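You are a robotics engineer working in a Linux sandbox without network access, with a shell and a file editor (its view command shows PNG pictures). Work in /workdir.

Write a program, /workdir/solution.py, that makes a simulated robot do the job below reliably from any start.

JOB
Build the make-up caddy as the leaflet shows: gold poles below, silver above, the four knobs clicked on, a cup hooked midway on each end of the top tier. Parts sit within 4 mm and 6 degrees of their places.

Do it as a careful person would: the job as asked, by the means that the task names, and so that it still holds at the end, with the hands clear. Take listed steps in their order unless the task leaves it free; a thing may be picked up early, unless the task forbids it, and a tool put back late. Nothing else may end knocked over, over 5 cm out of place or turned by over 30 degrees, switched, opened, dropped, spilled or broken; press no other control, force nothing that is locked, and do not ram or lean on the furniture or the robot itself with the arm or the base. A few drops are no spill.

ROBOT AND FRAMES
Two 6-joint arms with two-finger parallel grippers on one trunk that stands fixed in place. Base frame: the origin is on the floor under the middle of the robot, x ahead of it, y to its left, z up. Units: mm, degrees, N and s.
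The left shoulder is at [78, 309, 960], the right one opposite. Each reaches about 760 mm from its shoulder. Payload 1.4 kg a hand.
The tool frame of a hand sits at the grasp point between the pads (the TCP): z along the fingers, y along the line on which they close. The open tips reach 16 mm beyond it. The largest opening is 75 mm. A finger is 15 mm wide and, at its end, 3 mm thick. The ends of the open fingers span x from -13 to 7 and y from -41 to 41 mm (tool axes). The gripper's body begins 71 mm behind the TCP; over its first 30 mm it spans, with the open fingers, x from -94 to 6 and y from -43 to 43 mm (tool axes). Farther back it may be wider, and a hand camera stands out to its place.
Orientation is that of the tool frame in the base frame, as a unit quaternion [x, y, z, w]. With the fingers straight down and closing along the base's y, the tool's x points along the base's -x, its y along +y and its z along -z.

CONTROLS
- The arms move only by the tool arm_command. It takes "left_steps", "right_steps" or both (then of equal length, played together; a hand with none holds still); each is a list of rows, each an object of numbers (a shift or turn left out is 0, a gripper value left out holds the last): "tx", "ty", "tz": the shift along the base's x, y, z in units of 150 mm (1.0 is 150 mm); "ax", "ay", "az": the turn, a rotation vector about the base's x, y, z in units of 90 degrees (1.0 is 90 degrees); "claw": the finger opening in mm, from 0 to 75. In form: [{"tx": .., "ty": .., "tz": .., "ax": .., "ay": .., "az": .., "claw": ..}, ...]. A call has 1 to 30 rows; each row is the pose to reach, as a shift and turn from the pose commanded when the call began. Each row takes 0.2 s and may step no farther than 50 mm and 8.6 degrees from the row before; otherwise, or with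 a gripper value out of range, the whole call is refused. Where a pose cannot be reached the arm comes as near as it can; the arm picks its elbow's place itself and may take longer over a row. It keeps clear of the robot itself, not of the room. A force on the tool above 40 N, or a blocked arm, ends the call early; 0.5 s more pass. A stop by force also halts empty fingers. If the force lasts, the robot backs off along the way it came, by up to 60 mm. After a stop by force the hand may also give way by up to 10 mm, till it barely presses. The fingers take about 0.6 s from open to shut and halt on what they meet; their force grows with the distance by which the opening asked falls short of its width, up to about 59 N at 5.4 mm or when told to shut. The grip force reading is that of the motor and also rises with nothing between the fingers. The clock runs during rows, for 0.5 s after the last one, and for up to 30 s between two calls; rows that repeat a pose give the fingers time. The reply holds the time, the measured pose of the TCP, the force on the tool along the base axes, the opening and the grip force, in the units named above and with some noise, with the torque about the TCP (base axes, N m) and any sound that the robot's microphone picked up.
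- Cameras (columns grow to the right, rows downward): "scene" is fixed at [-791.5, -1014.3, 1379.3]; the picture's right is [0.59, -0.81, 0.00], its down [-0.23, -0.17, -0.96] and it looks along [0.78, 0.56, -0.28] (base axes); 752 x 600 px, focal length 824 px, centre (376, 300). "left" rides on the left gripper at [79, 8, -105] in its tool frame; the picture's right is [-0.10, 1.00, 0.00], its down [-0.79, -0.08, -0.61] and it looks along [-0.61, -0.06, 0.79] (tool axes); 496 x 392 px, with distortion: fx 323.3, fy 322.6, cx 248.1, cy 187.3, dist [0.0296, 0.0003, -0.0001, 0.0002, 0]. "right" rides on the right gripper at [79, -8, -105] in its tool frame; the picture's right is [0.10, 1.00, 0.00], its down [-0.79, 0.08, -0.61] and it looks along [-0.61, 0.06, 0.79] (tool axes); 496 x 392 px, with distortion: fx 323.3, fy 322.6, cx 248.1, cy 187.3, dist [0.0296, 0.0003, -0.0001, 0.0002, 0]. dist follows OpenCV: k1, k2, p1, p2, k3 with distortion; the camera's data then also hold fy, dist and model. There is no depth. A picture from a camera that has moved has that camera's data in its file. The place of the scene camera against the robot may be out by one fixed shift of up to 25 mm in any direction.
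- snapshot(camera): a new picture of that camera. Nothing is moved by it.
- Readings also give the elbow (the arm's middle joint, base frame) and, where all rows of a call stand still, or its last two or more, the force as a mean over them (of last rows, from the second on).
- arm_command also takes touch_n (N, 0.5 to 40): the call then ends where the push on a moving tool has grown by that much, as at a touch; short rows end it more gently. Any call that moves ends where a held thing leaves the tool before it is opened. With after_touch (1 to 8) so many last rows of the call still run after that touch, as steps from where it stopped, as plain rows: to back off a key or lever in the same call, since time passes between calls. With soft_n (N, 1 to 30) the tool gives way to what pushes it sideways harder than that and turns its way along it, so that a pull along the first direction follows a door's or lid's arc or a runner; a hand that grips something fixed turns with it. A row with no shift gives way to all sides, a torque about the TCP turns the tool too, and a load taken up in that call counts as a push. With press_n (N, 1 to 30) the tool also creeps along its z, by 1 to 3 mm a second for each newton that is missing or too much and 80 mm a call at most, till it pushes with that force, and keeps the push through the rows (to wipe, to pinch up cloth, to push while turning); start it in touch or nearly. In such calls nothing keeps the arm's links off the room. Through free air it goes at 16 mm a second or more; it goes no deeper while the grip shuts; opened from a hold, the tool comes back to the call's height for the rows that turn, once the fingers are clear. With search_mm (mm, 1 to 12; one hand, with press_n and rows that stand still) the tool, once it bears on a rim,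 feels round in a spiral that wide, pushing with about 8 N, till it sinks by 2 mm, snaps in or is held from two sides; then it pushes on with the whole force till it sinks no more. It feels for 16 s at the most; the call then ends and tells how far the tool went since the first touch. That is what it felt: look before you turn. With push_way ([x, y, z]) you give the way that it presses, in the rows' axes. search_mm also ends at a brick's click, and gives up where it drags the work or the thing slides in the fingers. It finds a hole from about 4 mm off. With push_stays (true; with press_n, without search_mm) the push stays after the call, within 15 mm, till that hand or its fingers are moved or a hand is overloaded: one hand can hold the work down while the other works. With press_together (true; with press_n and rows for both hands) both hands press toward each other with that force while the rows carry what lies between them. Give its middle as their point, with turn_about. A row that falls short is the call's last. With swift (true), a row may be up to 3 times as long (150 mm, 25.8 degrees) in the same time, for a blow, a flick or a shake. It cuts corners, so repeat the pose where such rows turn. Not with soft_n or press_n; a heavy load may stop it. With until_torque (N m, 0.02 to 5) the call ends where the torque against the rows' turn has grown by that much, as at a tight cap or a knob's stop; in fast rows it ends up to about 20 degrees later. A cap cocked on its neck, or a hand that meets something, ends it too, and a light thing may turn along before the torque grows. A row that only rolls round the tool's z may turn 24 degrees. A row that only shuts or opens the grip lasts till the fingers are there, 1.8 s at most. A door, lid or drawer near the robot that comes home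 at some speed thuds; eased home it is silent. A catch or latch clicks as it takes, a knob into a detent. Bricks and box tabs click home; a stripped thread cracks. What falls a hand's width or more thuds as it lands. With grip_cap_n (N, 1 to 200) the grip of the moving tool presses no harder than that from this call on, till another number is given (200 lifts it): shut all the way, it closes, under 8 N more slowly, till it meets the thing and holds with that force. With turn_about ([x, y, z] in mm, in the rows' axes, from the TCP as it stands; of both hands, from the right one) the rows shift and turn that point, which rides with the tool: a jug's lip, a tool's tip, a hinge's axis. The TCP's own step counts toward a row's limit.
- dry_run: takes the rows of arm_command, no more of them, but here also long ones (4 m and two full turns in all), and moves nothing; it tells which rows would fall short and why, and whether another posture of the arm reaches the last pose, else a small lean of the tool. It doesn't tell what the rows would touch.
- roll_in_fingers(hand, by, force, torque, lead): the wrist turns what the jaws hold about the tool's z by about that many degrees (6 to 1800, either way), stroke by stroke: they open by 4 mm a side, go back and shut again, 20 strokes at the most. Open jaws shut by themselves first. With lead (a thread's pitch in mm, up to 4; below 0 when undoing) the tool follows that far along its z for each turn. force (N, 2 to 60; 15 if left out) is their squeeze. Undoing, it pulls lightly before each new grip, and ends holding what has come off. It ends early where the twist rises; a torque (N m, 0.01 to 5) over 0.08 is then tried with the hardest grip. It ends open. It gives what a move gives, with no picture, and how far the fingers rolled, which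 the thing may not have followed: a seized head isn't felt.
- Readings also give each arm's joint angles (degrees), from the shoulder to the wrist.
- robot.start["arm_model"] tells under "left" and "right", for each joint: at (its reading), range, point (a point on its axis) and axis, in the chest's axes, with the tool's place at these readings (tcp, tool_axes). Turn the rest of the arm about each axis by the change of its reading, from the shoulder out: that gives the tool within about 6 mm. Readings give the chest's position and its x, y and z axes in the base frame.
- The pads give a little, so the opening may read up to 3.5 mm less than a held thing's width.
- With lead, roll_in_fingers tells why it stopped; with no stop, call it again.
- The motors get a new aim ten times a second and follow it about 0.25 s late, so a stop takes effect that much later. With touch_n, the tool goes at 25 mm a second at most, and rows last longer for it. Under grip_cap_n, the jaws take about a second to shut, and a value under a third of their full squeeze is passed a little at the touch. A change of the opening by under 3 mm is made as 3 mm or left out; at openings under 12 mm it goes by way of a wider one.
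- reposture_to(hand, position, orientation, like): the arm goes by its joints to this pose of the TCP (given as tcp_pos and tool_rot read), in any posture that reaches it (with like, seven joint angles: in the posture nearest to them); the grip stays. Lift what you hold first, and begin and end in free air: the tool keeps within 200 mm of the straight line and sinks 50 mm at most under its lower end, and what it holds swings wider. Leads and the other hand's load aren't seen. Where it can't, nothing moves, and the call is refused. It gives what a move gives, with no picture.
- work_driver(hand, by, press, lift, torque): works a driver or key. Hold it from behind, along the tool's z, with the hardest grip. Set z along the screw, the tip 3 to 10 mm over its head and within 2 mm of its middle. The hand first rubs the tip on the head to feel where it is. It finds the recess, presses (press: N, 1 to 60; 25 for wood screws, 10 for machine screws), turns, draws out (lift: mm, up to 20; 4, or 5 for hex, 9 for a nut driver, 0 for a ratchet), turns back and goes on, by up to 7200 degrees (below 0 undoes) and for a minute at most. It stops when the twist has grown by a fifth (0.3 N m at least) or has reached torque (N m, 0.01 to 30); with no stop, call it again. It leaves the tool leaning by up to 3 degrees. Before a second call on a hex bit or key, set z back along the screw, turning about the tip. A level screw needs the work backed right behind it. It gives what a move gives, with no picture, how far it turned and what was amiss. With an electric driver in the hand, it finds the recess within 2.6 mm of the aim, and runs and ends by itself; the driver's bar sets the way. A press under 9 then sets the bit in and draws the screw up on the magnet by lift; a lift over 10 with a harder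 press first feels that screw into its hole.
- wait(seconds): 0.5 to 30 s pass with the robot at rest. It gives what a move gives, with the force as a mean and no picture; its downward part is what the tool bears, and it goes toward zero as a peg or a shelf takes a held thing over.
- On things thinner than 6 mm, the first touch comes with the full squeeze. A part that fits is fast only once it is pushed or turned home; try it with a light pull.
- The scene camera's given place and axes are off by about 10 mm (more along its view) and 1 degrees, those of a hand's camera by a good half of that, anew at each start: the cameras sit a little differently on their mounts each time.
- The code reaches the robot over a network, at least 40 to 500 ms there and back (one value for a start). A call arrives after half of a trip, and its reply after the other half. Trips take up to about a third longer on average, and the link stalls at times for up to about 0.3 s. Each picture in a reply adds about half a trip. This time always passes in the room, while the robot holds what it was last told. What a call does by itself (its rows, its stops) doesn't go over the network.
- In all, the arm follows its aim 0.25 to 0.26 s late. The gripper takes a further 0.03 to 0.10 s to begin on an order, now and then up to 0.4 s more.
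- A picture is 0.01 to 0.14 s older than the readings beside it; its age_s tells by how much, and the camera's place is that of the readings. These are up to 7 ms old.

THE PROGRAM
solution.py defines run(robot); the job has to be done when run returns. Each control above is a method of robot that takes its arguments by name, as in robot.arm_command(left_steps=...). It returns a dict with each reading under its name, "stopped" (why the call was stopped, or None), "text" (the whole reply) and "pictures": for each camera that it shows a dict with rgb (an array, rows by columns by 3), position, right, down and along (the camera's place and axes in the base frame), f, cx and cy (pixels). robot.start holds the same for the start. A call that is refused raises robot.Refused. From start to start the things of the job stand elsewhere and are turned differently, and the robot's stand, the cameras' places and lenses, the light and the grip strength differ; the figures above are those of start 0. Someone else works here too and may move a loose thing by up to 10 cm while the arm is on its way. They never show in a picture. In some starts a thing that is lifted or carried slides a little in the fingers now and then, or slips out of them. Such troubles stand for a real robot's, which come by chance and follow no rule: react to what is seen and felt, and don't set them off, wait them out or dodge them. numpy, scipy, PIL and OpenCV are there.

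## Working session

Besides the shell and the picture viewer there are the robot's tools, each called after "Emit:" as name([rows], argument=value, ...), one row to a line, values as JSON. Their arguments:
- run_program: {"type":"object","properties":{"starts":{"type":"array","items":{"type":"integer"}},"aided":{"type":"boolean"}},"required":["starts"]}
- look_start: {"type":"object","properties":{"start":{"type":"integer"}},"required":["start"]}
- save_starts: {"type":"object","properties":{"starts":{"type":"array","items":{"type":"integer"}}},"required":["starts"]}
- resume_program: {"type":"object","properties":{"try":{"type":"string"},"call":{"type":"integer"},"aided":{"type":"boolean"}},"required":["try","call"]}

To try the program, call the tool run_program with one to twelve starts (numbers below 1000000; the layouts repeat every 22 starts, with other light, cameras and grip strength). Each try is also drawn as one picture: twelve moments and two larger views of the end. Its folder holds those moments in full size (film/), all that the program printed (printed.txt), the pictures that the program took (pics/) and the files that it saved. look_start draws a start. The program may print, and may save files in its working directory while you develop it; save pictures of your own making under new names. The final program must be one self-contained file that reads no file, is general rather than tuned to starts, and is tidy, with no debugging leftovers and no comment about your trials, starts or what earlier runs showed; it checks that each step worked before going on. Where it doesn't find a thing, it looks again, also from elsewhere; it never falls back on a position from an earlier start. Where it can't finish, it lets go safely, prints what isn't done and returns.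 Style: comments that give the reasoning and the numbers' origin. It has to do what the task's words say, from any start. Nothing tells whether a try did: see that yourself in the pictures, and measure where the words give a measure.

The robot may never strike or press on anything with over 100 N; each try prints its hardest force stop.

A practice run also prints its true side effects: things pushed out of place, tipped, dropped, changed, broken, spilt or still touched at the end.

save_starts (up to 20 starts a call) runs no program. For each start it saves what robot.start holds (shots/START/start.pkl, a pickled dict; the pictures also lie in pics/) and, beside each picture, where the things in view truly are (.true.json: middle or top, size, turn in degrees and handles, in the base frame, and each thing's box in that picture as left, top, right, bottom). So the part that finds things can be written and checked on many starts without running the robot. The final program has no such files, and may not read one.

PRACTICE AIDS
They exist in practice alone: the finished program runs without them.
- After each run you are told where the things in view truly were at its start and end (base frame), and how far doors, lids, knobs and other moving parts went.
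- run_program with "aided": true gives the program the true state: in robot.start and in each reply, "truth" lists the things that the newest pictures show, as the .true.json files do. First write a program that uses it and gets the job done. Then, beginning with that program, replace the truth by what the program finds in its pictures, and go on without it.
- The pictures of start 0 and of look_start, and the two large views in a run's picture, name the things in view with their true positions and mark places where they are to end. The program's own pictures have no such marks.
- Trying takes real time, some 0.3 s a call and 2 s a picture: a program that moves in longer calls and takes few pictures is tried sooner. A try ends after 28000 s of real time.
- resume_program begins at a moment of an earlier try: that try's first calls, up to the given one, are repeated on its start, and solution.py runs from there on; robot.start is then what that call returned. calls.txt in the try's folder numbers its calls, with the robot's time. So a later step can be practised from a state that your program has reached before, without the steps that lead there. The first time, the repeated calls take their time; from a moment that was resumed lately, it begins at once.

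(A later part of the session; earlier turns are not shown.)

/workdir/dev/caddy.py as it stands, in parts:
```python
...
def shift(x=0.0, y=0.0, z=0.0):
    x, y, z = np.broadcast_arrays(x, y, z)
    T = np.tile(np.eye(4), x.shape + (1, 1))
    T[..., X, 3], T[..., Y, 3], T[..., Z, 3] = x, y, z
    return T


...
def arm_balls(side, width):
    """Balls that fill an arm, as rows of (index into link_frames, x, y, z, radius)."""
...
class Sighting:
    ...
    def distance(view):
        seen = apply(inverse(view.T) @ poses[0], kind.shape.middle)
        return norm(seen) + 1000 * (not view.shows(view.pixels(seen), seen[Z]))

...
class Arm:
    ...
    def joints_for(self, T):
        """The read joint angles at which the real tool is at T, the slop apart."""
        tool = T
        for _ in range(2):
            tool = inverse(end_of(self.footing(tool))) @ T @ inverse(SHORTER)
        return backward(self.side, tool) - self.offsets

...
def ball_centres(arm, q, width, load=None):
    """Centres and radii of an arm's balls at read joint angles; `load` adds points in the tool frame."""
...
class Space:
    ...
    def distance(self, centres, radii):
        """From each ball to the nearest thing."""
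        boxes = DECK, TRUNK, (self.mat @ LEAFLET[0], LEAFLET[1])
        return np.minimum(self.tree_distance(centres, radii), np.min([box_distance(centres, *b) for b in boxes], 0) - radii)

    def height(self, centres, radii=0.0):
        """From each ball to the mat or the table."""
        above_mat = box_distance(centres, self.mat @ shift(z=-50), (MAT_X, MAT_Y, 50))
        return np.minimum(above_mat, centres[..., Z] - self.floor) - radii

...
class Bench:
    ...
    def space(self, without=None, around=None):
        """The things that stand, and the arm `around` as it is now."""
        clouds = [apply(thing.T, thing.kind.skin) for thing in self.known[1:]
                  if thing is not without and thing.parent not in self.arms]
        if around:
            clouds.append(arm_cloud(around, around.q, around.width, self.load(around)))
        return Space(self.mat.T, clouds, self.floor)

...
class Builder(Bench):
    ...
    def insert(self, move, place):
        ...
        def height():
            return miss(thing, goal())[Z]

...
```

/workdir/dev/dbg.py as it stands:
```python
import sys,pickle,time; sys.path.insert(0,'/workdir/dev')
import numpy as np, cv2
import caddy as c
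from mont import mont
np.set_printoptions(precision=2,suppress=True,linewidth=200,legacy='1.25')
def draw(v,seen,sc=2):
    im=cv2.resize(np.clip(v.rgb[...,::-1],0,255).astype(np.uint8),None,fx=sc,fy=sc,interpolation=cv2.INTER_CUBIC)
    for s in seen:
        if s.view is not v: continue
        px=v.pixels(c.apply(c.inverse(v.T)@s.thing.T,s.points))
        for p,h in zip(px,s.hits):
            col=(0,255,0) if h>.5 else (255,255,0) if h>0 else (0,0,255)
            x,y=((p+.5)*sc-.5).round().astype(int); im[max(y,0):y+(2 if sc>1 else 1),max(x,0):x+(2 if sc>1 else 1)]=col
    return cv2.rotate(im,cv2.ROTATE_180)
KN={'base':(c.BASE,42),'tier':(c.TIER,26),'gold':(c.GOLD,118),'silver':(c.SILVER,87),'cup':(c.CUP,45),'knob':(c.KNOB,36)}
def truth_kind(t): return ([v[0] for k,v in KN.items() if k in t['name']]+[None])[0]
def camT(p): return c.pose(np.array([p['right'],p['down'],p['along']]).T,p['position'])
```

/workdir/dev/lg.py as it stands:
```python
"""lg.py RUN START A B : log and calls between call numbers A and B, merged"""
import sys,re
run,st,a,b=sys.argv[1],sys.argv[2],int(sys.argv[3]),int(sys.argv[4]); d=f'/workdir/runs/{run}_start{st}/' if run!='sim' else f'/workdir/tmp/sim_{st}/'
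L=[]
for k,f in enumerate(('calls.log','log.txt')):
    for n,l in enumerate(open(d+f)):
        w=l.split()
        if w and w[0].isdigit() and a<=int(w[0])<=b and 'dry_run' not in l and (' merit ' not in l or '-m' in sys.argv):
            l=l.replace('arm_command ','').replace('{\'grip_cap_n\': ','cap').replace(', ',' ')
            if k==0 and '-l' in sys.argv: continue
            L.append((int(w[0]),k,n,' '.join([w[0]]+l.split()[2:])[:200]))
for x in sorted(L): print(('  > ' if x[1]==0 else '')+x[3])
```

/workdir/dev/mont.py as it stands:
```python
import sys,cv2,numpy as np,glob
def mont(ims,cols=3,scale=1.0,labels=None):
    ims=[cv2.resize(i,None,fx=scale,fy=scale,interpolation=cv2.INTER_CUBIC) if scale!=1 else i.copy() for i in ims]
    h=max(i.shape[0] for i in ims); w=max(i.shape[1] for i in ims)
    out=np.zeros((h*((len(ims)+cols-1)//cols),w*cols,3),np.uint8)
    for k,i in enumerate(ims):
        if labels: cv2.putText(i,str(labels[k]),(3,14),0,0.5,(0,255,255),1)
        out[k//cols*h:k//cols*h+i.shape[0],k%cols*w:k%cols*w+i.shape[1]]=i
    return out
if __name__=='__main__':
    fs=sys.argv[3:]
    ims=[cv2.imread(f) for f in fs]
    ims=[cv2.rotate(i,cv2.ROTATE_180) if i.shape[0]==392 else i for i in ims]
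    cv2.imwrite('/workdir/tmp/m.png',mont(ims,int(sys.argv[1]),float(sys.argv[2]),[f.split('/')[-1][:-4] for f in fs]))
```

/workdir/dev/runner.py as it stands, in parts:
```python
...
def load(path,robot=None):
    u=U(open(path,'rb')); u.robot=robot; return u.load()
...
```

```bash
cd /workdir; python3 dev/lg.py 016 15 60 205 | grep -v "find knob\|find tier\|find base" | head -170; cat runs/016_start15/truth.log
```

```text
60 mat [516.7 -89.5 754.1 0.0 -0.0 0.8] (0.67 1616) ([0.0 0.3 0.1 2.7 2.1 -0.5] [0.0 -0.1 -0.0 -2.1 2.1 2.3])
60 find cup 0.70 [452.2 153.8 754.6]
60 find cup 0.72 [484.8 -354.3 755.7]
61 done survey cpu 27.59
61 == base
61 site [430.9 -35.6 754.2] 2.15
61 prepare cup [453.6 150.1 776.9] False inf
61 detour 3.59 left [478.8 221.8 754.3]
  > 62 left 3 [0.0 0.0 0.0 0.0 0.0 0.0] 64.0 cap200} [496.6 308.5 967.8] F [1.5 0.0 1.1] w 64.1 0.1
  > 64 left 9 [-45.8 -162.1 -138.3 15.1 15.0 30.2] [454.8 145.5 833.1] F [-0.8 0.1 -0.1] w 64.1 0.0
65 kept cup 0.75 117 0.79 117 1.07 4.35
65 look ((cup 0.73))
65 pick cup [-0.0 0.8 0.1 -0.1 0.1 -0.4]
  > 66 left 3 [-5.5 2.1 -12.0 0.7 1.0 0.3] [449.0 148.2 821.0] F [-0.4 0.1 0.6] w 64.1 0.1
  > 67 left 3 [0.4 -0.8 -12.0 -0.2 -0.6 -0.2] [448.5 147.1 808.4] F [-0.7 0.2 0.3] w 64.1 0.0
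  > 68 left 2 [0.9 0.3 -7.0 -0.1 -0.3 -0.1] [449.1 148.1 800.2] F [-0.4 0.2 0.5] w 64.1 0.1
69 refit cup 0.56 140 0.72 139 1.78 21.69
69 look ((cup 0.70))
69 pick cup [0.7 -0.4 -1.4 -0.4 -0.3 -0.5]
  > 70 left 3 [0.5 -2.5 -12.0 -0.4 -0.1 -0.3] [449.6 146.2 788.6] F [0.5 0.2 0.7] w 64.1 0.1
  > 71 left 2 [0.3 -0.7 -10.8 0.1 -0.1 0.2] [450.3 144.9 778.4] F [-0.8 0.6 1.2] w 64.1 0.0
  > 72 left 1 [-0.4 0.6 -0.6 0.0 -0.1 0.3] [449.2 145.9 775.5] F [2.5 -0.5 -0.8] w 64.1 0.1
  > 73 left 1 [0.5 -0.3 1.6 0.1 0.1 -0.1] [450.1 145.0 777.2] F [-1.3 2.0 -0.6] w 64.1 0.1
73 at [-0.1 0.5 0.7 0.1 0.2 -0.1] [-1.3 2.0 -0.6]
  > 74 left 3 [0.0 0.0 0.0 0.0 0.0 0.0] 0.0 cap20} [449.8 145.9 777.9] F [0.5 0.2 -0.1] w 43.7 16.9
74 width 43.70 44.40
  > 75 left 5 [0.1 0.3 51.3 0.0 -0.0 -0.0] [450.6 145.6 826.9] F [-0.2 -0.4 -1.5] w 43.7 17.2
76 look ((cup 0.79))
76 held [-0.7 -0.3 -0.3 0.1 -0.2 -0.3] 43.70
  > 78 left 7 [28.7 71.5 1.9 1.8 0.0 -11.4] [480.5 217.9 832.4] F [0.0 0.3 0.3] w 43.7 16.8
  > 80 left 3 [-1.8 -0.2 -12.0 0.1 0.7 -0.4] [477.7 217.4 819.9] F [-0.6 -0.1 0.6] w 43.7 17.4
  > 81 left 3 [1.0 0.2 -12.0 -0.1 -0.3 -0.0] [477.8 216.9 809.1] F [-0.2 -0.6 1.2] w 43.7 17.0
  > 82 left 3 [1.0 0.7 -12.0 -0.1 -0.3 0.1] [478.1 218.6 796.2] F [-0.8 -0.5 0.8] w 43.7 16.9
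  > 83 left 2 [0.7 -1.1 -9.2 -0.0 0.2 -0.1] [479.7 217.6 786.6] F [-1.7 0.2 -0.3] w 43.7 17.0
  > 85 left 2 [-1.0 -0.1 -5.0 -0.4 0.0 0.1] [479.7 215.8 783.1] F [0.1 -0.4 0.9] w 43.7 17.0
85 push [1.2 -1.4 -3.4 0.0 0.2 -0.1] 788.25 [0.1 -0.4 0.9] 1.64
  > 86 left 2 [-1.2 1.4 -5.0 -0.0 -0.1 0.1] [478.1 217.7 777.6] F [1.6 -0.4 3.4] w 43.7 16.8
86 push [-0.4 0.5 -5.5 0.0 0.2 -0.1] 782.76 [1.6 -0.4 3.4] 1.14
86 down [-0.5 0.5 -1.4 0.0 0.2 -0.1] [1.6 -0.4 3.4]
  > 87 left 3 [0.0 0.0 0.0 0.0 0.0 0.0] 64.0 cap200} [477.8 217.8 777.4] F [-0.3 0.0 0.2] w 63.6 0.1
  > 88 left 5 [0.1 0.2 51.4 0.0 -0.0 -0.0] [477.5 217.3 826.0] F [0.4 0.5 0.2] w 63.6 0.1
89 look ((cup 0.68))
89 rests [-0.8 2.1 -0.1 -0.0 -0.1 -1.4]
89 prepare cup [484.9 -350.9 778.0] False 0.21
89 prepare knob [381.4 -80.9 764.9] True inf
89 detour 1.32 right [508.1 -407.3 762.0]
  > 90 right 3 [0.0 0.0 0.0 0.0 0.0 0.0] 35.0 cap200} [226.8 -284.0 948.5] F [0.2 -0.3 0.1] w 35.0 0.0
  > 92 right 9 [149.3 197.7 -133.8 1.1 9.1 -2.9] [377.3 -89.1 814.4] F [-0.1 -1.1 -0.2] w 35.0 0.1
93 look ((knob 0.82))
93 pick knob [-0.8 0.4 -0.0 -0.1 -0.2 -0.2]
  > 94 right 3 [-1.7 5.0 -12.0 0.4 -0.5 -0.2] [376.9 -83.4 803.3] F [-0.8 0.4 0.1] w 35.0 0.0
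  > 95 right 2 [-1.3 -0.7 -11.5 -0.1 0.0 0.1] [374.9 -82.6 791.4] F [1.2 -0.2 1.6] w 35.0 0.1
96 look ((knob 0.86))
96 pick knob [-0.7 0.4 -0.0 -0.2 -0.3 -0.3]
  > 97 right 3 [0.3 -0.9 -12.0 -0.1 -0.2 -0.1] [374.6 -82.1 779.5] F [-0.2 -0.6 0.2] w 35.0 0.1
  > 98 right 2 [0.7 -1.5 -10.1 -0.1 -0.3 0.1] [375.0 -84.2 769.7] F [-1.3 -0.4 1.2] w 35.0 0.1
98 at [0.4 0.6 -0.3 0.1 0.2 0.2] [-1.3 -0.4 1.2]
  > 99 right 3 [0.0 0.0 0.0 0.0 0.0 0.0] 0.0 cap200} [374.4 -84.9 769.8] F [1.4 -0.1 4.2] w 19.2 57.6
99 width 19.20 21
  > 100 right 4 [0.5 -0.2 44.8 0.0 0.0 -0.0] [374.0 -87.4 811.7] F [0.6 0.3 -1.1] w 19.2 56.7
101 look ((knob 0.80))
101 held [-1.2 0.1 0.2 0.1 -0.1 -0.6] 19.20
  > 103 right 16 [115.6 -348.1 1.6 4.5 4.4 81.7] [492.6 -436.8 817.1] F [0.8 0.2 -1.0] w 19.2 56.6
  > 105 right 3 [-2.3 2.0 -12.0 -1.0 0.6 0.3] [489.4 -431.5 805.8] F [0.1 0.5 0.5] w 19.2 57.0
  > 106 right 3 [0.6 -3.1 -12.0 -0.2 0.1 -0.3] [490.1 -435.0 792.0] F [-0.8 1.0 0.6] w 19.2 56.6
  > 107 right 3 [-0.1 0.4 -12.0 -0.0 -0.0 -0.0] [490.1 -434.8 780.8] F [-0.1 -1.1 1.0] w 19.2 56.9
  > 108 right 1 [-0.1 0.2 -3.8 0.1 0.0 -0.2] [490.8 -434.2 777.2] F [-1.1 -0.2 0.7] w 19.2 57.1
  > 110 right 2 [-0.1 0.0 -5.0 0.2 0.1 0.2] [489.8 -434.3 772.7] F [0.0 -0.2 0.3] w 19.2 56.5
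110 push [-0.7 0.2 -4.5 -0.0 -0.0 -0.2] 778.35 [0.0 -0.2 0.3] 0.54
  > 111 right 2 [0.7 -0.2 -5.0 0.1 0.0 0.2] [489.8 -434.5 769.4] F [-1.3 1.4 3.4] w 19.2 57.2
111 push [-0.6 0.0 -3.4 -0.0 0.4 -0.2] 774.97 [-1.3 1.4 3.4] 2.24
  > 112 right 2 [0.6 -0.0 -5.2 0.0 -0.4 0.2] [489.5 -434.7 768.3] F [-0.4 0.8 12.4] w 19.2 57.1
112 push [-0.9 -0.2 -1.0 -0.1 0.3 -0.1] 773.88 [-0.4 0.8 12.4] 6.31
112 down [-0.9 -0.2 -0.2 -0.2 0.1 -0.1] [-0.4 0.8 12.4]
  > 113 right 3 [0.0 0.0 0.0 0.0 0.0 0.0] 35.0 cap200} [483.3 -432.1 768.9] F [-3.4 2.3 13.1] w 34.8 0.1
  > 114 right 4 [0.4 0.1 45.2 -0.0 -0.0 -0.0] [491.3 -434.4 803.8] F [0.4 0.0 -0.8] w 35.0 0.1
  > 115 right 2 [-7.6 2.3 10.3 0.4 1.4 -0.2] [485.5 -432.3 814.1] F [1.5 -1.1 -0.7] w 35.0 0.1
116 look ((knob 0.85))
116 rests [-3.0 1.9 0.1 -0.1 -0.4 -3.7]
116 prepare knob [543.7 -226.9 766.0] False 0.22
116 prepare knob [342.8 -12.1 757.9] True 0.45
116 detour 2.00 left [394.4 -220.2 761.8]
  > 117 left 3 [0.0 0.0 0.0 0.0 0.0 0.0] 35.0 cap200} [477.0 217.6 826.6] F [1.7 -0.5 -0.2] w 34.6 0.0
  > 119 left 18 [-151.6 -233.4 -8.9 -58.0 -27.5 35.2] [326.9 -15.1 815.7] F [-0.2 -0.1 0.5] w 34.6 0.0
120 look ((knob 0.78))
120 pick knob [-0.2 -0.1 0.2 -0.1 -0.2 -0.2]
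  > 121 left 3 [-3.0 -2.1 -12.0 -0.9 -0.5 -0.2] [322.9 -17.6 806.4] F [-0.9 0.1 0.4] w 34.6 0.1
  > 122 left 2 [0.6 0.5 -10.7 0.2 -0.1 0.1] [324.2 -17.0 795.7] F [0.4 0.7 0.7] w 34.6 0.0
123 refit knob 0.38 59 0.62 61 2.20 14.18
123 look ((knob 0.61))
123 pick knob [1.2 -0.4 0.5 -0.6 -0.9 -0.5]
  > 124 left 3 [2.3 -0.3 -12.0 -0.3 -0.7 -0.2] [325.8 -17.6 784.0] F [-0.3 0.6 0.1] w 34.6 0.0
  > 125 left 2 [0.8 0.5 -11.0 0.0 0.0 -0.3] [326.1 -16.9 780.4] F [-8.5 5.0 10.1] w 34.6 0.0 stopped in row 2 (left hand): the force on the tool passed its limit at 47 N (the readings are from after the s
125 TROUBLE base the left arm was stopped: stopped in row 2 (left hand): the force on the tool passed its limit at 47 N (the readings are from after the stop); the commanded pose is now the measured o
126 done base cpu 48.46
  > 127 left 3 [0.0 0.0 0.0 0.0 0.0 0.0] 35.0 cap200} [326.1 -17.0 780.6] F [-8.9 5.5 10.8] w 34.6 0.1
  > 128 left 4 [0.2 0.4 37.9 0.0 -0.0 0.0] [328.1 -16.1 817.3] F [0.9 -0.1 -1.3] w 34.6 0.1
  > 130 left 7 [-20.7 187.6 61.4 18.7 19.9 5.7] [308.9 168.5 879.3] F [1.5 -1.0 0.0] w 34.6 0.0
  > 131 left 3 [0.0 0.0 0.0 0.0 0.0 0.0] 75.0 cap200} [308.5 168.7 879.3] F [1.4 -0.1 0.5] w 74.6 0.1
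  > 134 left 11 [101.3 -23.4 -18.9 -0.3 9.3 -43.1] [407.6 148.1 860.7] F [-1.8 0.5 -0.2] w 74.6 0.0
  > 137 left 12 [49.2 -111.9 43.8 26.4 -13.5 -41.8] [457.5 34.9 905.8] F [-2.7 1.6 -0.7] w 74.6 0.1
  > 140 left 22 [-186.9 396.0 104.8 -1.2 0.7 139.4] [269.8 431.2 1008.3] F [1.5 0.5 1.3] w 74.6 0.1
  > 142 right 11 [-63.3 289.5 57.9 19.7 0.1 61.2] [423.3 -144.8 873.9] F [2.3 0.5 -0.5] w 35.0 0.0
  > 143 right 3 [0.0 0.0 0.0 0.0 0.0 0.0] 75.0 cap200} [422.1 -145.8 873.6] F [1.2 0.2 0.2] w 74.9 0.0
  > 146 right 22 [-156.7 184.0 12.1 -15.9 -13.7 -129.3] [264.6 40.7 885.0] F [0.6 1.9 -0.1] w 74.9 0.2
  > 149 right 15 [5.6 -470.3 125.2 16.8 17.6 -13.5] [270.7 -432.1 1009.2] F [0.9 -0.1 0.3] w 74.9 0.0
  > 151 left 16 [37.0 -510.2 -105.3 4.8 9.8 43.4] [305.1 -76.7 905.2] F [0.1 0.3 1.1] w 74.6 0.1
152 review gold pole 0.78 None
152 review gold pole 0.73 None
152 review knob 0.82 None
152 == base
152 site [430.4 -35.3 754.2] 1.72
152 prepare cup [477.9 220.2 776.3] False 0.32
152 prepare cup [484.6 -350.5 777.8] False 0.21
152 prepare knob [494.9 -420.2 764.1] False 0.10
152 prepare knob [543.4 -226.7 765.8] False 0.25
152 prepare knob [342.2 -12.0 757.9] True 0.52
152 detour 1.77 right [401.2 -208.5 761.9]
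  > 154 left 16 [-35.2 507.5 105.1 -4.2 -9.6 -42.8] [274.9 429.1 1006.2] F [1.9 0.8 0.3] w 74.6 0.0
  > 155 right 3 [0.0 0.0 0.0 0.0 0.0 0.0] 35.0 cap200} [270.4 -431.9 1009.7] F [-1.0 0.2 -0.9] w 35.0 0.0
  > 157 right 14 [70.3 416.5 -205.1 4.6 -11.6 -21.9] [340.3 -14.3 806.9] F [-0.1 -0.5 1.0] w 35.0 0.1
158 look ((knob 0.88))
158 pick knob [-0.1 -0.0 -0.0 0.2 -0.0 -0.6]
  > 159 right 3 [0.6 -0.7 -12.0 0.0 0.1 -1.4] [340.9 -14.5 795.0] F [-0.1 -1.0 0.6] w 35.0 0.1
  > 160 right 3 [-0.0 -0.4 -12.0 0.0 -0.2 -0.1] [342.2 -13.4 783.5] F [0.7 -0.1 0.5] w 35.0 0.0
  > 161 right 1 [-1.4 -1.5 -2.0 0.1 0.1 0.2] [340.8 -14.3 780.9] F [0.0 0.0 1.0] w 35.0 0.0
162 look ((knob 0.87))
162 pick knob [-0.1 0.1 -0.1 0.2 0.0 -0.6]
  > 163 right 3 [-0.6 -0.2 -12.0 0.2 0.2 0.2] [340.4 -15.0 768.3] F [0.2 0.4 -0.6] w 35.0 0.0
  > 164 right 2 [0.2 0.4 -8.5 -0.0 0.1 0.3] [340.1 -13.9 762.1] F [-2.6 -2.5 8.9] w 35.0 0.0
164 at [0.5 -0.7 -2.3 -0.4 -0.2 0.0] [-2.6 -2.5 8.9]
  > 165 right 3 [0.0 0.0 0.0 0.0 0.0 0.0] 0.0 cap200} [336.7 -16.8 760.4] F [-2.1 -2.4 9.8] w 19.2 56.8
165 width 19.20 21
  > 166 right 4 [0.5 -0.3 44.5 -0.0 0.0 -0.0] [339.8 -15.7 801.6] F [-0.4 0.3 -1.4] w 19.2 56.4
  > 167 right 1 [-2.6 -1.5 3.3 -0.7 0.6 0.1] [338.1 -16.6 805.7] F [-0.3 -0.8 0.0] w 19.2 57.1
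168 kept knob 0.59 45 0.60 43 0.25 0.45
168 look ((knob 0.58))
168 held [-1.9 0.2 0.8 -1.1 -2.2 0.8] 19.20
  > 170 right 12 [36.9 -194.9 12.0 -1.7 27.1 35.1] [376.3 -212.4 818.8] F [-2.4 -0.6 0.7] w 19.2 56.6
171 kept knob 0.51 46 0.53 46 1.65 0.98
  > 172 right 3 [-2.3 1.5 -12.0 0.2 1.5 -0.2] [373.3 -211.5 806.8] F [-1.9 -0.6 0.5] w 19.2 57.1
  > 173 right 3 [0.9 0.7 -12.0 -0.1 -0.4 0.0] [374.5 -209.8 795.5] F [0.3 -0.6 -0.2] w 19.2 57.8
  > 174 right 3 [-0.3 -1.0 -12.0 0.1 0.0 -0.0] [374.8 -210.1 783.8] F [0.0 0.0 0.0] w 19.2 57.1
  > 175 right 1 [-0.5 -0.7 -1.8 0.1 0.0 -0.0] [374.1 -210.0 781.1] F [1.4 -0.5 -0.2] w 19.2 56.9
176 kept knob 0.59 48 0.64 45 0.00 2.29
  > 177 right 2 [0.7 -0.3 -4.6 0.0 0.7 -0.2] [375.9 -211.0 776.6] F [0.0 0.8 0.5] w 19.2 57.2
177 push [1.2 -0.8 -5.0 -0.1 -0.1 -0.2] 778.38 [0.0 0.8 0.5] -0.10
  > 178 right 2 [-1.2 0.7 -4.9 0.1 0.1 0.2] [374.7 -211.3 774.0] F [2.6 -0.3 4.3] w 19.2 57.1
178 push [-0.0 -1.1 -2.7 -0.1 0.2 -0.2] 775.75 [2.6 -0.3 4.3] 2.25
178 down [-0.1 -1.1 -0.1 -0.0 0.1 -0.2] [2.6 -0.3 4.3]
  > 179 right 3 [0.0 0.0 0.0 0.0 0.0 0.0] 35.0 cap200} [373.2 -213.6 774.3] F [3.8 -0.8 6.1] w 35.0 0.1
  > 180 right 4 [0.5 -0.2 45.0 0.0 0.0 0.0] [372.2 -212.9 815.0] F [0.3 -0.4 -1.1] w 35.0 0.1
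  > 181 right 1 [1.6 -1.0 4.1 -0.4 0.0 0.2] [373.8 -212.7 818.8] F [-0.2 0.0 -0.6] w 35.0 0.0
182 look ((knob 0.67))
182 rests [-1.1 1.0 0.1 1.3 -0.1 11.3]
182 prepare knob [446.9 -227.1 765.1] False 0.94
182 direct (0.34) right
  > 183 right 3 [0.0 0.0 0.0 0.0 0.0 0.0] 22.0 cap200} [373.7 -212.7 819.2] F [0.0 -0.3 -0.2] w 22.1 0.1
  > 185 right 13 [192.7 190.1 13.2 18.2 -54.1 40.6] [568.9 -21.7 832.7] F [-2.9 -1.1 0.6] w 22.1 0.1
186 look ((base 0.95))
186 pick base [0.5 0.8 -0.0 -0.1 -0.1 -0.2]
  > 187 right 3 [-1.7 0.9 -12.0 0.1 0.0 0.2] [565.7 -21.2 823.2] F [0.5 -0.6 1.3] w 22.1 0.0
  > 188 right 3 [1.3 0.6 -12.0 0.1 -0.1 0.0] [566.5 -20.8 810.8] F [-0.1 -0.3 1.1] w 22.1 0.1
189 look ((base 0.93))
189 pick base [0.7 0.9 -0.0 -0.1 -0.1 -0.3]
  > 190 right 3 [0.3 1.3 -12.0 0.1 -0.1 0.1] [566.9 -19.6 799.4] F [0.4 -0.7 0.4] w 22.1 0.1
  > 191 right 3 [-0.4 -0.1 -12.0 -0.2 -0.2 -0.1] [567.4 -19.6 787.7] F [0.6 0.0 0.2] w 22.1 0.1
  > 192 right 1 [-0.9 -0.1 -0.5 -0.3 0.2 -0.3] [566.2 -19.2 786.2] F [0.6 -0.4 0.7] w 22.1 0.0
  > 193 right 1 [0.2 -0.4 0.7 0.1 0.1 -0.1] [566.2 -19.3 786.1] F [-0.3 -0.2 0.6] w 22.1 0.1
  > 194 right 1 [0.2 -0.2 0.6 0.1 0.1 -0.1] [567.0 -19.6 787.5] F [-1.8 -0.5 0.8] w 22.1 0.1
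61 survey | base [598 -71 775] y-143 t0 | tier [600 170 767] y-90 t0 | tier [603 -360 767] y-90 t0 | gold [400 249 813] y-90 t0 | silver [403 -440 797] y-90 t0 | gold [400 197 813] y-90 t0 | silver [403 -388 797] y-90 t0 | gold [400 145 813] y-90 t0 | silver [403 -336 797] y-90 t0 | gold [401 93 813] y-90 t0 | silver [402 -284 797] y-90 t0 | cup [456 145 776] y-161 t0 | cup [483 -356 776] y0 t0 | knob [381 -85 764] y-22 t83 | knob [343 -16 757] y-115 t104 | knob [543 -232 764] y98 t83
126 base | base [598 -71 775] y-143 t0 | tier [600 170 767] y-90 t0 | tier [603 -360 767] y-90 t0 | gold [400 249 813] y-90 t0 | silver [403 -441 797] y-90 t0 | gold [400 197 813] y-90 t0 | silver [403 -389 797] y-90 t0 | gold [400 145 813] y-90 t0 | silver [403 -337 797] y-90 t0 | gold [401 93 813] y-90 t0 | silver [402 -285 797] y-90 t0 | cup [481 214 776] y-172 t0 | cup [483 -356 776] y0 t0 | knob [493 -425 764] y137 t83 | knob [343 -16 757] y-115 t104 | knob [543 -232 764] y99 t83
```

```bash
cd /workdir; cat > dev/t50.py <<'E'
import sys; sys.path.insert(0,'/workdir/dev')
from runner import *
np.set_printoptions(precision=1,suppress=True,linewidth=150)
b,views,things=load('/workdir/runs/016_start15/lk/0123.pkl')
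arm=b.arms[0]; print(arm.T, arm.q, things[0].T)
sp=b.space(without=things[0])
for dz in (0,-12,-15.5,-23):
    q=arm.joints_for(c.shift(z=dz)@arm.T)
    cen,rad=c.ball_centres(arm,q,35)
    d=sp.distance(cen,rad); h=sp.height(cen,rad); balls=c.arm_balls(arm.side,35)
    print(dz,'dist',[(balls[k],cen[k],d[k].round(1)) for k in np.argsort(d)[:2]],'\n  height',[(balls[k],cen[k],h[k].round(1)) for k in np.argsort(h)[:3]])
print(b.mat.T)
E
python3 dev/t50.py; python3 dev/mont.py 2 0.8 runs/016_start15/ov/0120.jpg runs/016_start15/ov/0123.jpg runs/016_start15/pics/*126*scene*.png; ls runs/016_start15/pics | head -50 | tr '\n' ' '; cat runs/016_start15/stops.log | head -30
```

```text
[[ -0.4   0.7   0.6 331.3]
 [  0.4   0.8  -0.5  -1.4]
 [ -0.8  -0.   -0.6 783.6]
 [  0.    0.    0.    1. ]] [-52.2  26.7 144.5 -48.1   6.9   8.1] [[  0.2  -0.6  -0.7 356. ]
 [ -0.1  -0.8   0.6 -23.7]
 [ -1.   -0.1  -0.2 761.7]
 [  0.    0.    0.    1. ]]
0 dist [(array([  6., -73., -28., -82.,  21.]), array([295.6,  -7.3, 891. ]), 25.0), (array([  6., -73.,   0., -82.,  21.]), array([313.8,  14. , 890.9]), 25.0)] 
  height [(array([ 6. ,  4.9, 18.9, 14.5,  1.5]), array([350.2,   7.1, 771.1]), 16.1), (array([ 6. ,  4.6, 19.2, 11. ,  1.7]), array([348.5,   9.1, 773.4]), 18.6), (array([ 6. ,  0.9, 18.9, 14.5,  1.5]), array([352. ,   5.6, 774.3]), 18.9)]
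-12 dist [(array([  6., -73., -28., -82.,  21.]), array([295.6,  -7.3, 879. ]), 25.0), (array([  6., -73.,   0., -82.,  21.]), array([313.8,  14. , 878.9]), 25.0)] 
  height [(array([ 6. ,  4.9, 18.9, 14.5,  1.5]), array([350.2,   7.1, 759.1]), 5.4), (array([ 6. ,  0.9, 18.9, 14.5,  1.5]), array([352. ,   5.6, 762.3]), 7.2), (array([ 6. ,  4.6, 19.2, 11. ,  1.7]), array([348.5,   9.1, 761.4]), 8.1)]
-15.5 dist [(array([  6., -73., -28., -82.,  21.]), array([295.6,  -7.3, 875.5]), 25.0), (array([  6., -73.,   0., -82.,  21.]), array([313.8,  14. , 875.4]), 25.0)] 
  height [(array([ 6. ,  4.9, 18.9, 14.5,  1.5]), array([350.2,   7.1, 755.6]), 3.5), (array([ 6. ,  0.9, 18.9, 14.5,  1.5]), array([352. ,   5.6, 758.8]), 4.1), (array([ 6. ,  4.6, 19.2, 11. ,  1.7]), array([348.5,   9.1, 757.9]), 5.9)]
-23 dist [(array([  6., -73., -28., -82.,  21.]), array([295.6,  -7.3, 868. ]), 25.0), (array([  6., -73.,   0., -82.,  21.]), array([313.8,  14. , 867.9]), 25.0)] 
  height [(array([ 6. , -3.1, 18.9, 14.5,  1.5]), array([353.8,   4.1, 754.5]), -0.2), (array([ 6. ,  4.9, 18.9, 14.5,  1.5]), array([350.2,   7.1, 748.1]), 1.3), (array([  6. ,   4.9, -18.9,  14.5,   1.5]), array([325.7, -21.5, 748.2]), 1.4)]
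[[  1.   -0.   -0.  516.3]
 [  0.    1.   -0.  -89.4]
 [  0.    0.    1.  754.1]
 [  0.    0.    0.    1. ]]
000_left.json 000_left.png 000_right.json 000_right.png 000_scene.json 000_scene.png 004_left.json 004_left.png 007_left.json 007_left.png 011_right.json 011_right.png 014_right.json 014_right.png 017_left.json 017_left.png 021_left.json 021_left.png 024_right.json 024_right.png 027_right.json 027_right.png 031_right.json 031_right.png 035_right.json 035_right.png 039_right.json 039_right.png 043_right.json 043_right.png 046_left.json 046_left.png 050_left.json 050_left.png 054_left.json 054_left.png 057_left.json 057_left.png 060_left.json 060_left.png 064_right.json 064_right.png 067_right.json 067_right.png 071_right.json 071_right.png 072_scene.json 072_scene.png 076_left.json 076_left.png time_s: 176.8
left_tcp_pos: [326.1, -16.9, 780.4]
left_tool_rot: [0.306, 0.815, -0.195, 0.452]
left_ft_force: [-8.5, 5.0, 10.1]
left_wrist_torque: [0.23, -0.06, 0.21]
left_gripper_width: 34.6
left_grasp_force: 0.0
left_joint angles: [52.1, 32.0, 0.0, 145.4, -56.1, 97.1, 7.0]
left_elbow: [157.9, 174.0, 1183.9]
right_tcp_pos: [486.2, -432.1, 814.7]
right_tool_rot: [-0.483, 0.873, 0.061, 0.037]
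right_ft_force: [0.0, -0.5, 0.1]
right_wrist_torque: [0.03, -0.02, 0.05]
right_gripper_width: 35.0
right_grasp_force: 0.1
right_joint angles: [-14.8, 50.4, 0.0, 69.3, 62.0, 82.1, -72.8]
right_elbow: [276.1, -357.0, 1127.9]
left joints allow a turn about the tool's z of: [80.0, -110.0]
chest position: [-0.4, 0.1, 960.1]
chest axes: [[1.0, 0.0, 0.0003], [0.0, 1.0, -0.0001], [-0.0003, 0.0001, 1.0]]
stops so far: 1, the hardest at 47 N
stopped in row 2 (left hand): the force on the tool passed its limit at 47 N (the readings are from after the stop); the commanded pose is now the measured one
time_s: 275.4
left_tcp_pos: [274.5, 429.0, 1006.4]
left_tool_rot: [-0.178, 0.984, 0.0, -0.002]
left_ft_force: [-0.3, -0.4, -0.5]
left_wrist_torque: [0.0, 0.01, -0.01]
left_gripper_width: 74.6
left_grasp_force: 0.0
left_joint angles: [-29.5, 5.1, 0.0, 93.3, 81.8, 90.0, -9.0][ WARN:0@0.019] global loadsave.cpp:275 findDecoder imread_('runs/016_start15/pics/*126*scene*.png'): can't open/read file: check file path/integrity
Traceback (most recent call last):
  File "/workdir/dev/mont.py", line 13, in <module>
    ims=[cv2.rotate(i,cv2.ROTATE_180) if i.shape[0]==392 else i for i in ims]
                                         ^^^^^^^
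AttributeError: 'NoneType' object has no attribute 'shape'
```

```bash
cd /workdir; ls runs/016_start15/pics | grep scene | tr '\n' ' '; python3 - <<'E'
import cv2,glob,sys
sys.path.insert(0,'dev')
from mont import mont
fs=sorted(glob.glob('runs/016_start15/pics/*scene.png'))
im=cv2.imread(fs[-1])
a=cv2.resize(im[200:500,200:600],None,fx=2.4,fy=2.4,interpolation=cv2.INTER_CUBIC)
cv2.imwrite('tmp/m.png',mont([a,cv2.imread('runs/016_start15/ov/0123.jpg')],2))
E
```

```text
000_scene.json 000_scene.png 072_scene.json 072_scene.png 148_scene.json 148_scene.png 
```

View /workdir/tmp/m.png

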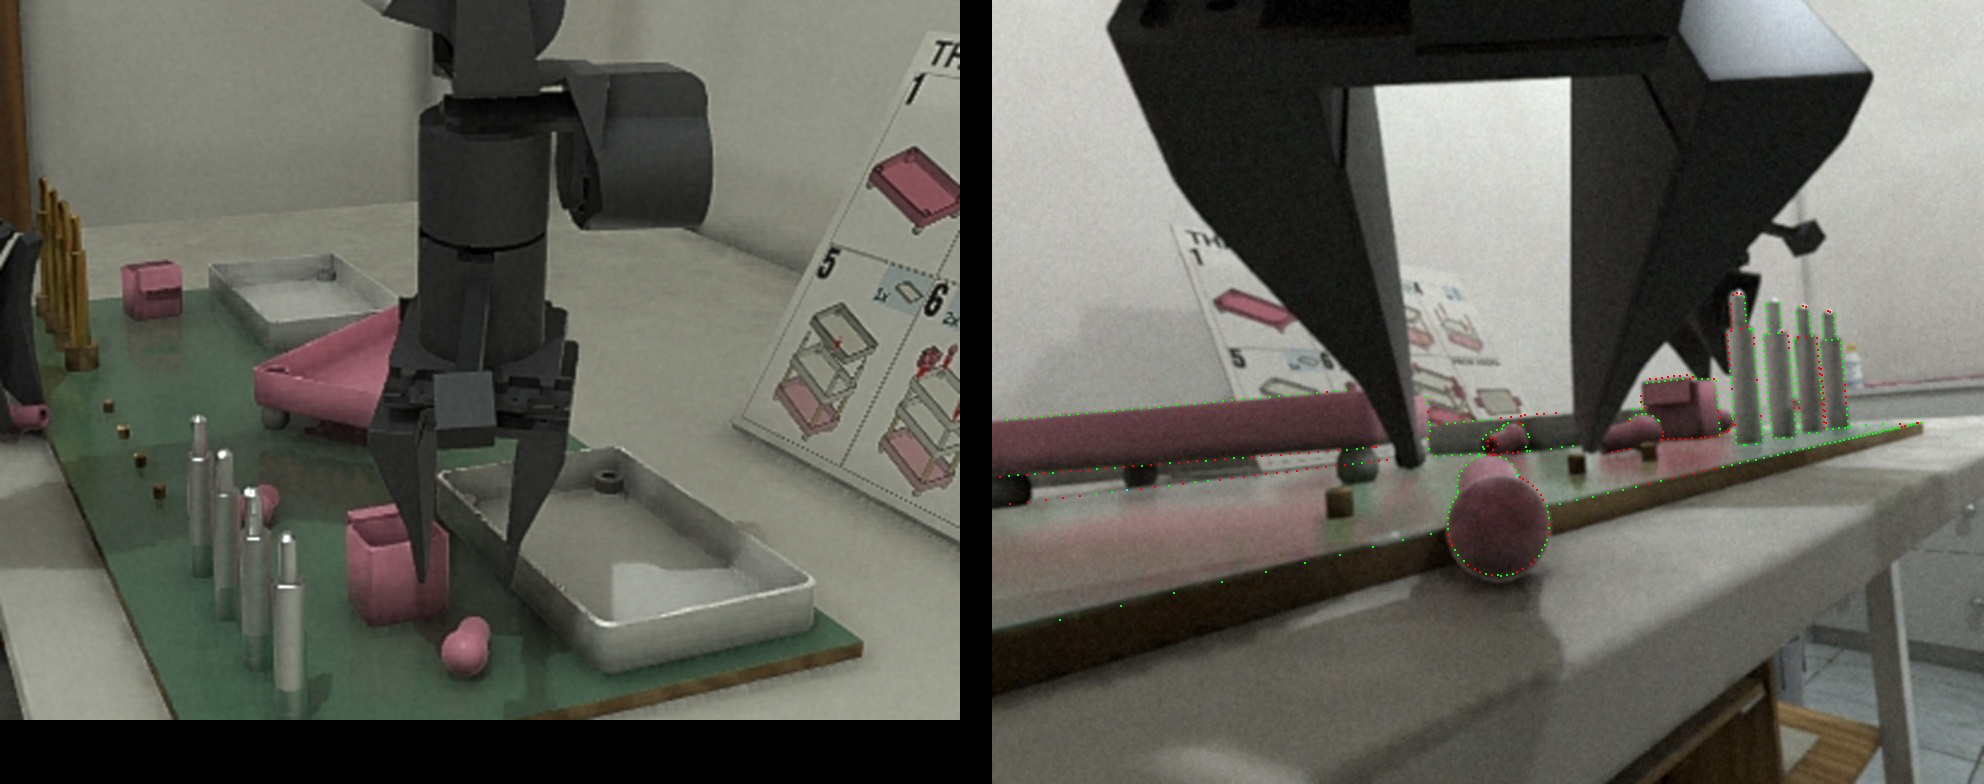

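```bash
cd /workdir; python3 dev/lg.py 016 15 194 215; python3 dev/mont.py 2 0.8 runs/016_start15/ov/0186.jpg runs/016_start15/ov/0189.jpg runs/016_start15/ov/019[5-9].jpg runs/016_start15/ov/02*.jpg 2>&1 | tail -1; ls runs/016_start15/ov | tail -5; tail -25 runs/016_start15/stops.log | grep -i "stop\|width"; ls runs/016_start15
```

```text
  > 194 right 1 [0.2 -0.2 0.6 0.1 0.1 -0.1] [567.0 -19.6 787.5] F [-1.8 -0.5 0.8] w 22.1 0.1
194 at [-0.4 -0.1 -0.3 0.1 0.2 -0.2] [-1.8 -0.5 0.8]
  > 195 right 3 [0.0 0.0 0.0 0.0 0.0 0.0] 0.0 cap200} [567.3 -20.2 787.2] F [-0.1 -1.5 0.2] w 2.6 57.2
195 width 2.60 2.00
  > 196 right 4 [0.4 -0.4 45.2 0.0 0.0 0.0] [566.8 -22.1 825.2] F [3.6 1.0 -3.3] w 1.9 56.8
  > 197 right 1 [0.9 1.4 7.2 0.4 -0.4 0.3] [569.4 -22.9 832.4] F [1.0 -1.1 -3.0] w 1.9 57.5
198 kept base 0.19 102 0.43 137 51.50 23.72
198 look ((base 0.22))
198 held [1.2 -0.4 0.5 -1.2 0.8 0.5] 1.90
  > 200 right 12 [-196.0 -17.6 0.8 1.8 0.8 53.3] [554.4 -15.7 855.2] F [-0.3 -0.6 -1.0] w 0.0 42.6 stopped in row 2 (right hand): the held thing left the tool; the commanded pose is now the measured one
200 TROUBLE base the base slipped out of the right hand
200 LIMIT
AttributeError: 'NoneType' object has no attribute 'shape'
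0176.jpg
0182.jpg
0186.jpg
0189.jpg
0198.jpg
stops so far: 1, the hardest at 47 N
stopped in row 2 (left hand): the force on the tool passed its limit at 47 N (the readings are from after the stop); the commanded pose is now the measured one
left_gripper_width: 74.6
right_gripper_width: 0.0
stops so far: 1, the hardest at 47 N
stopped in row 2 (right hand): the held thing left the tool; the commanded pose is now the measured one
caddy_used.py
calls.log
calls.txt
ck
film
film.png
lk
log.txt
ov
pics
printed.txt
rec.pkl
solution.py
stops.log
truth.log
```

```bash
cd /workdir; python3 dev/mont.py 3 0.66 runs/016_start15/ov/0186.jpg runs/016_start15/ov/0189.jpg runs/016_start15/ov/0198.jpg; grep -h "held\|width" runs/01[56]_start*/log.txt | grep -A1 "width 2\.[0-9]* 2.00" | grep held | awk '{$1="";$2="";print}' | head -60
```

```text
  held [0.2 0.5 -1.1 -0.5 -0.3 0.1] 2.60
  held [-0.0 0.4 -0.2 -0.4 0.7 0.3] 2.60
  held [-0.3 -0.5 0.0 0.4 -0.3 -0.2] 2.60
  held [-0.6 -0.1 -0.6 -0.7 1.8 -0.3] 2.00
  held [-0.1 -0.2 -0.9 -0.8 -0.1 -0.4] 2.00
  held [-4.4 -0.0 -0.3 0.3 2.0 0.1] 2.00
  held [2.0 0.1 -0.0 0.1 0.2 0.0] 2.60
  held [0.4 0.1 -0.8 -0.3 -1.0 0.1] 2.40
  held [-1.7 -0.1 -0.8 0.5 0.1 -0.1] 2.40
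  held [0.3 0.7 0.7 -0.6 0.5 0.3] 2.40
  held [-1.1 -0.3 -1.4 0.4 0.5 -0.2] 2.40
  held [-1.0 0.0 -1.2 -0.3 0.1 -0.0] 2.40
  held [-1.1 0.2 0.1 0.4 -0.2 0.6] 2.10
  held [-1.3 -0.4 -0.8 0.2 -0.3 -0.3] 2.60
  held [-3.0 0.5 -0.2 -0.1 0.8 0.0] 2.60
  held [-1.3 -0.4 -1.5 -0.0 1.1 -0.2] 2.60
  held [1.0 -0.0 -0.6 -0.3 0.3 0.3] 2.70
  held [0.1 -0.3 1.1 0.7 0.0 0.3] 2.70
  held [-1.0 -0.2 -0.8 0.7 0.1 -0.2] 2.70
  held [-1.1 0.1 0.7 -0.3 -0.1 -0.5] 2.00
  held [0.3 0.2 -1.3 0.8 2.2 0.5] 2.00
  held [-0.7 -0.2 -1.0 0.0 0.2 -0.3] 2.60
  held [-0.5 -0.1 -0.5 0.6 -0.6 0.1] 2.60
  held [-1.5 0.2 -0.9 -0.5 0.1 0.6] 2.60
  held [-1.4 -0.0 -2.7 -0.7 -0.4 -0.9] 2.20
  held [-0.5 -0.2 -0.3 -0.0 -2.9 -0.2] 2.20
  held [-1.1 0.2 -1.0 0.8 0.6 1.0] 2.20
  held [1.9 -0.1 -0.3 0.1 0.7 0.4] 2.70
  held [-0.7 0.1 -1.0 -1.1 -0.9 0.7] 2.70
  held [0.7 -0.2 -0.6 0.1 0.1 -0.3] 2.60
  held [0.9 -0.1 -0.9 0.5 -1.2 -0.2] 2.60
  held [1.2 -0.4 0.5 -1.2 0.8 0.5] 1.90
  held [0.3 0.3 -1.6 0.6 0.0 0.1] 2.60
  held [1.3 -0.2 0.4 -0.4 -0.2 0.2] 2.60
  held [-0.5 -0.4 -0.3 0.2 -0.1 -0.2] 2.60
  held [0.1 0.2 -0.1 0.3 -0.1 -0.2] 2.40
  held [0.6 -0.2 -0.7 -0.2 -0.1 -0.2] 2.40
  held [1.1 0.1 -0.3 -0.4 -0.9 0.4] 2.40
  held [-2.4 -0.1 -1.8 -0.6 0.5 -0.4] 2.10
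  held [-0.5 0.5 -0.8 -0.3 0.4 0.1] 2.70
  held [0.8 0.2 0.8 -0.1 -0.0 0.0] 2.40
  held [0.1 -0.2 -0.7 0.6 -0.4 -0.2] 2.40
  held [-0.5 0.0 0.1 0.4 0.4 -0.4] 2.50
  held [-1.3 -0.0 -0.6 0.4 -0.1 -0.0] 2.50
  held [-1.3 0.2 -1.0 0.3 -2.6 0.4] 2.50
  held [0.3 0.3 -0.9 -0.2 -0.1 0.8] 2.50
  held [-2.1 0.3 1.0 0.3 0.9 0.0] 2.20
  held [-1.0 0.1 0.8 0.3 -0.4 0.7] 2.20
  held [-0.4 0.5 -1.7 -0.2 0.5 0.0] 2.70
  held [-1.3 0.6 -0.5 -0.3 0.4 0.1] 2.70
  held [-0.1 -0.5 -0.3 0.4 -0.0 -0.1] 2.50
  held [-1.4 0.1 -0.1 0.7 1.5 0.4] 2.00
  held [-0.6 0.1 1.6 -0.7 0.3 1.2] 2.60
  held [-0.8 -0.4 -1.5 0.4 0.9 -0.2] 2.40
  held [0.3 0.1 -1.1 -0.1 1.0 0.3] 2.60
  held [-1.5 0.0 -0.7 0.5 1.1 0.3] 2.00
  held [1.6 0.1 -0.4 -0.6 2.3 0.1] 2.60
  held [-1.3 -0.0 -0.9 -0.3 0.5 -0.6] 2.60
  held [1.0 0.1 -0.6 -0.5 0.2 0.3] 2.60
```

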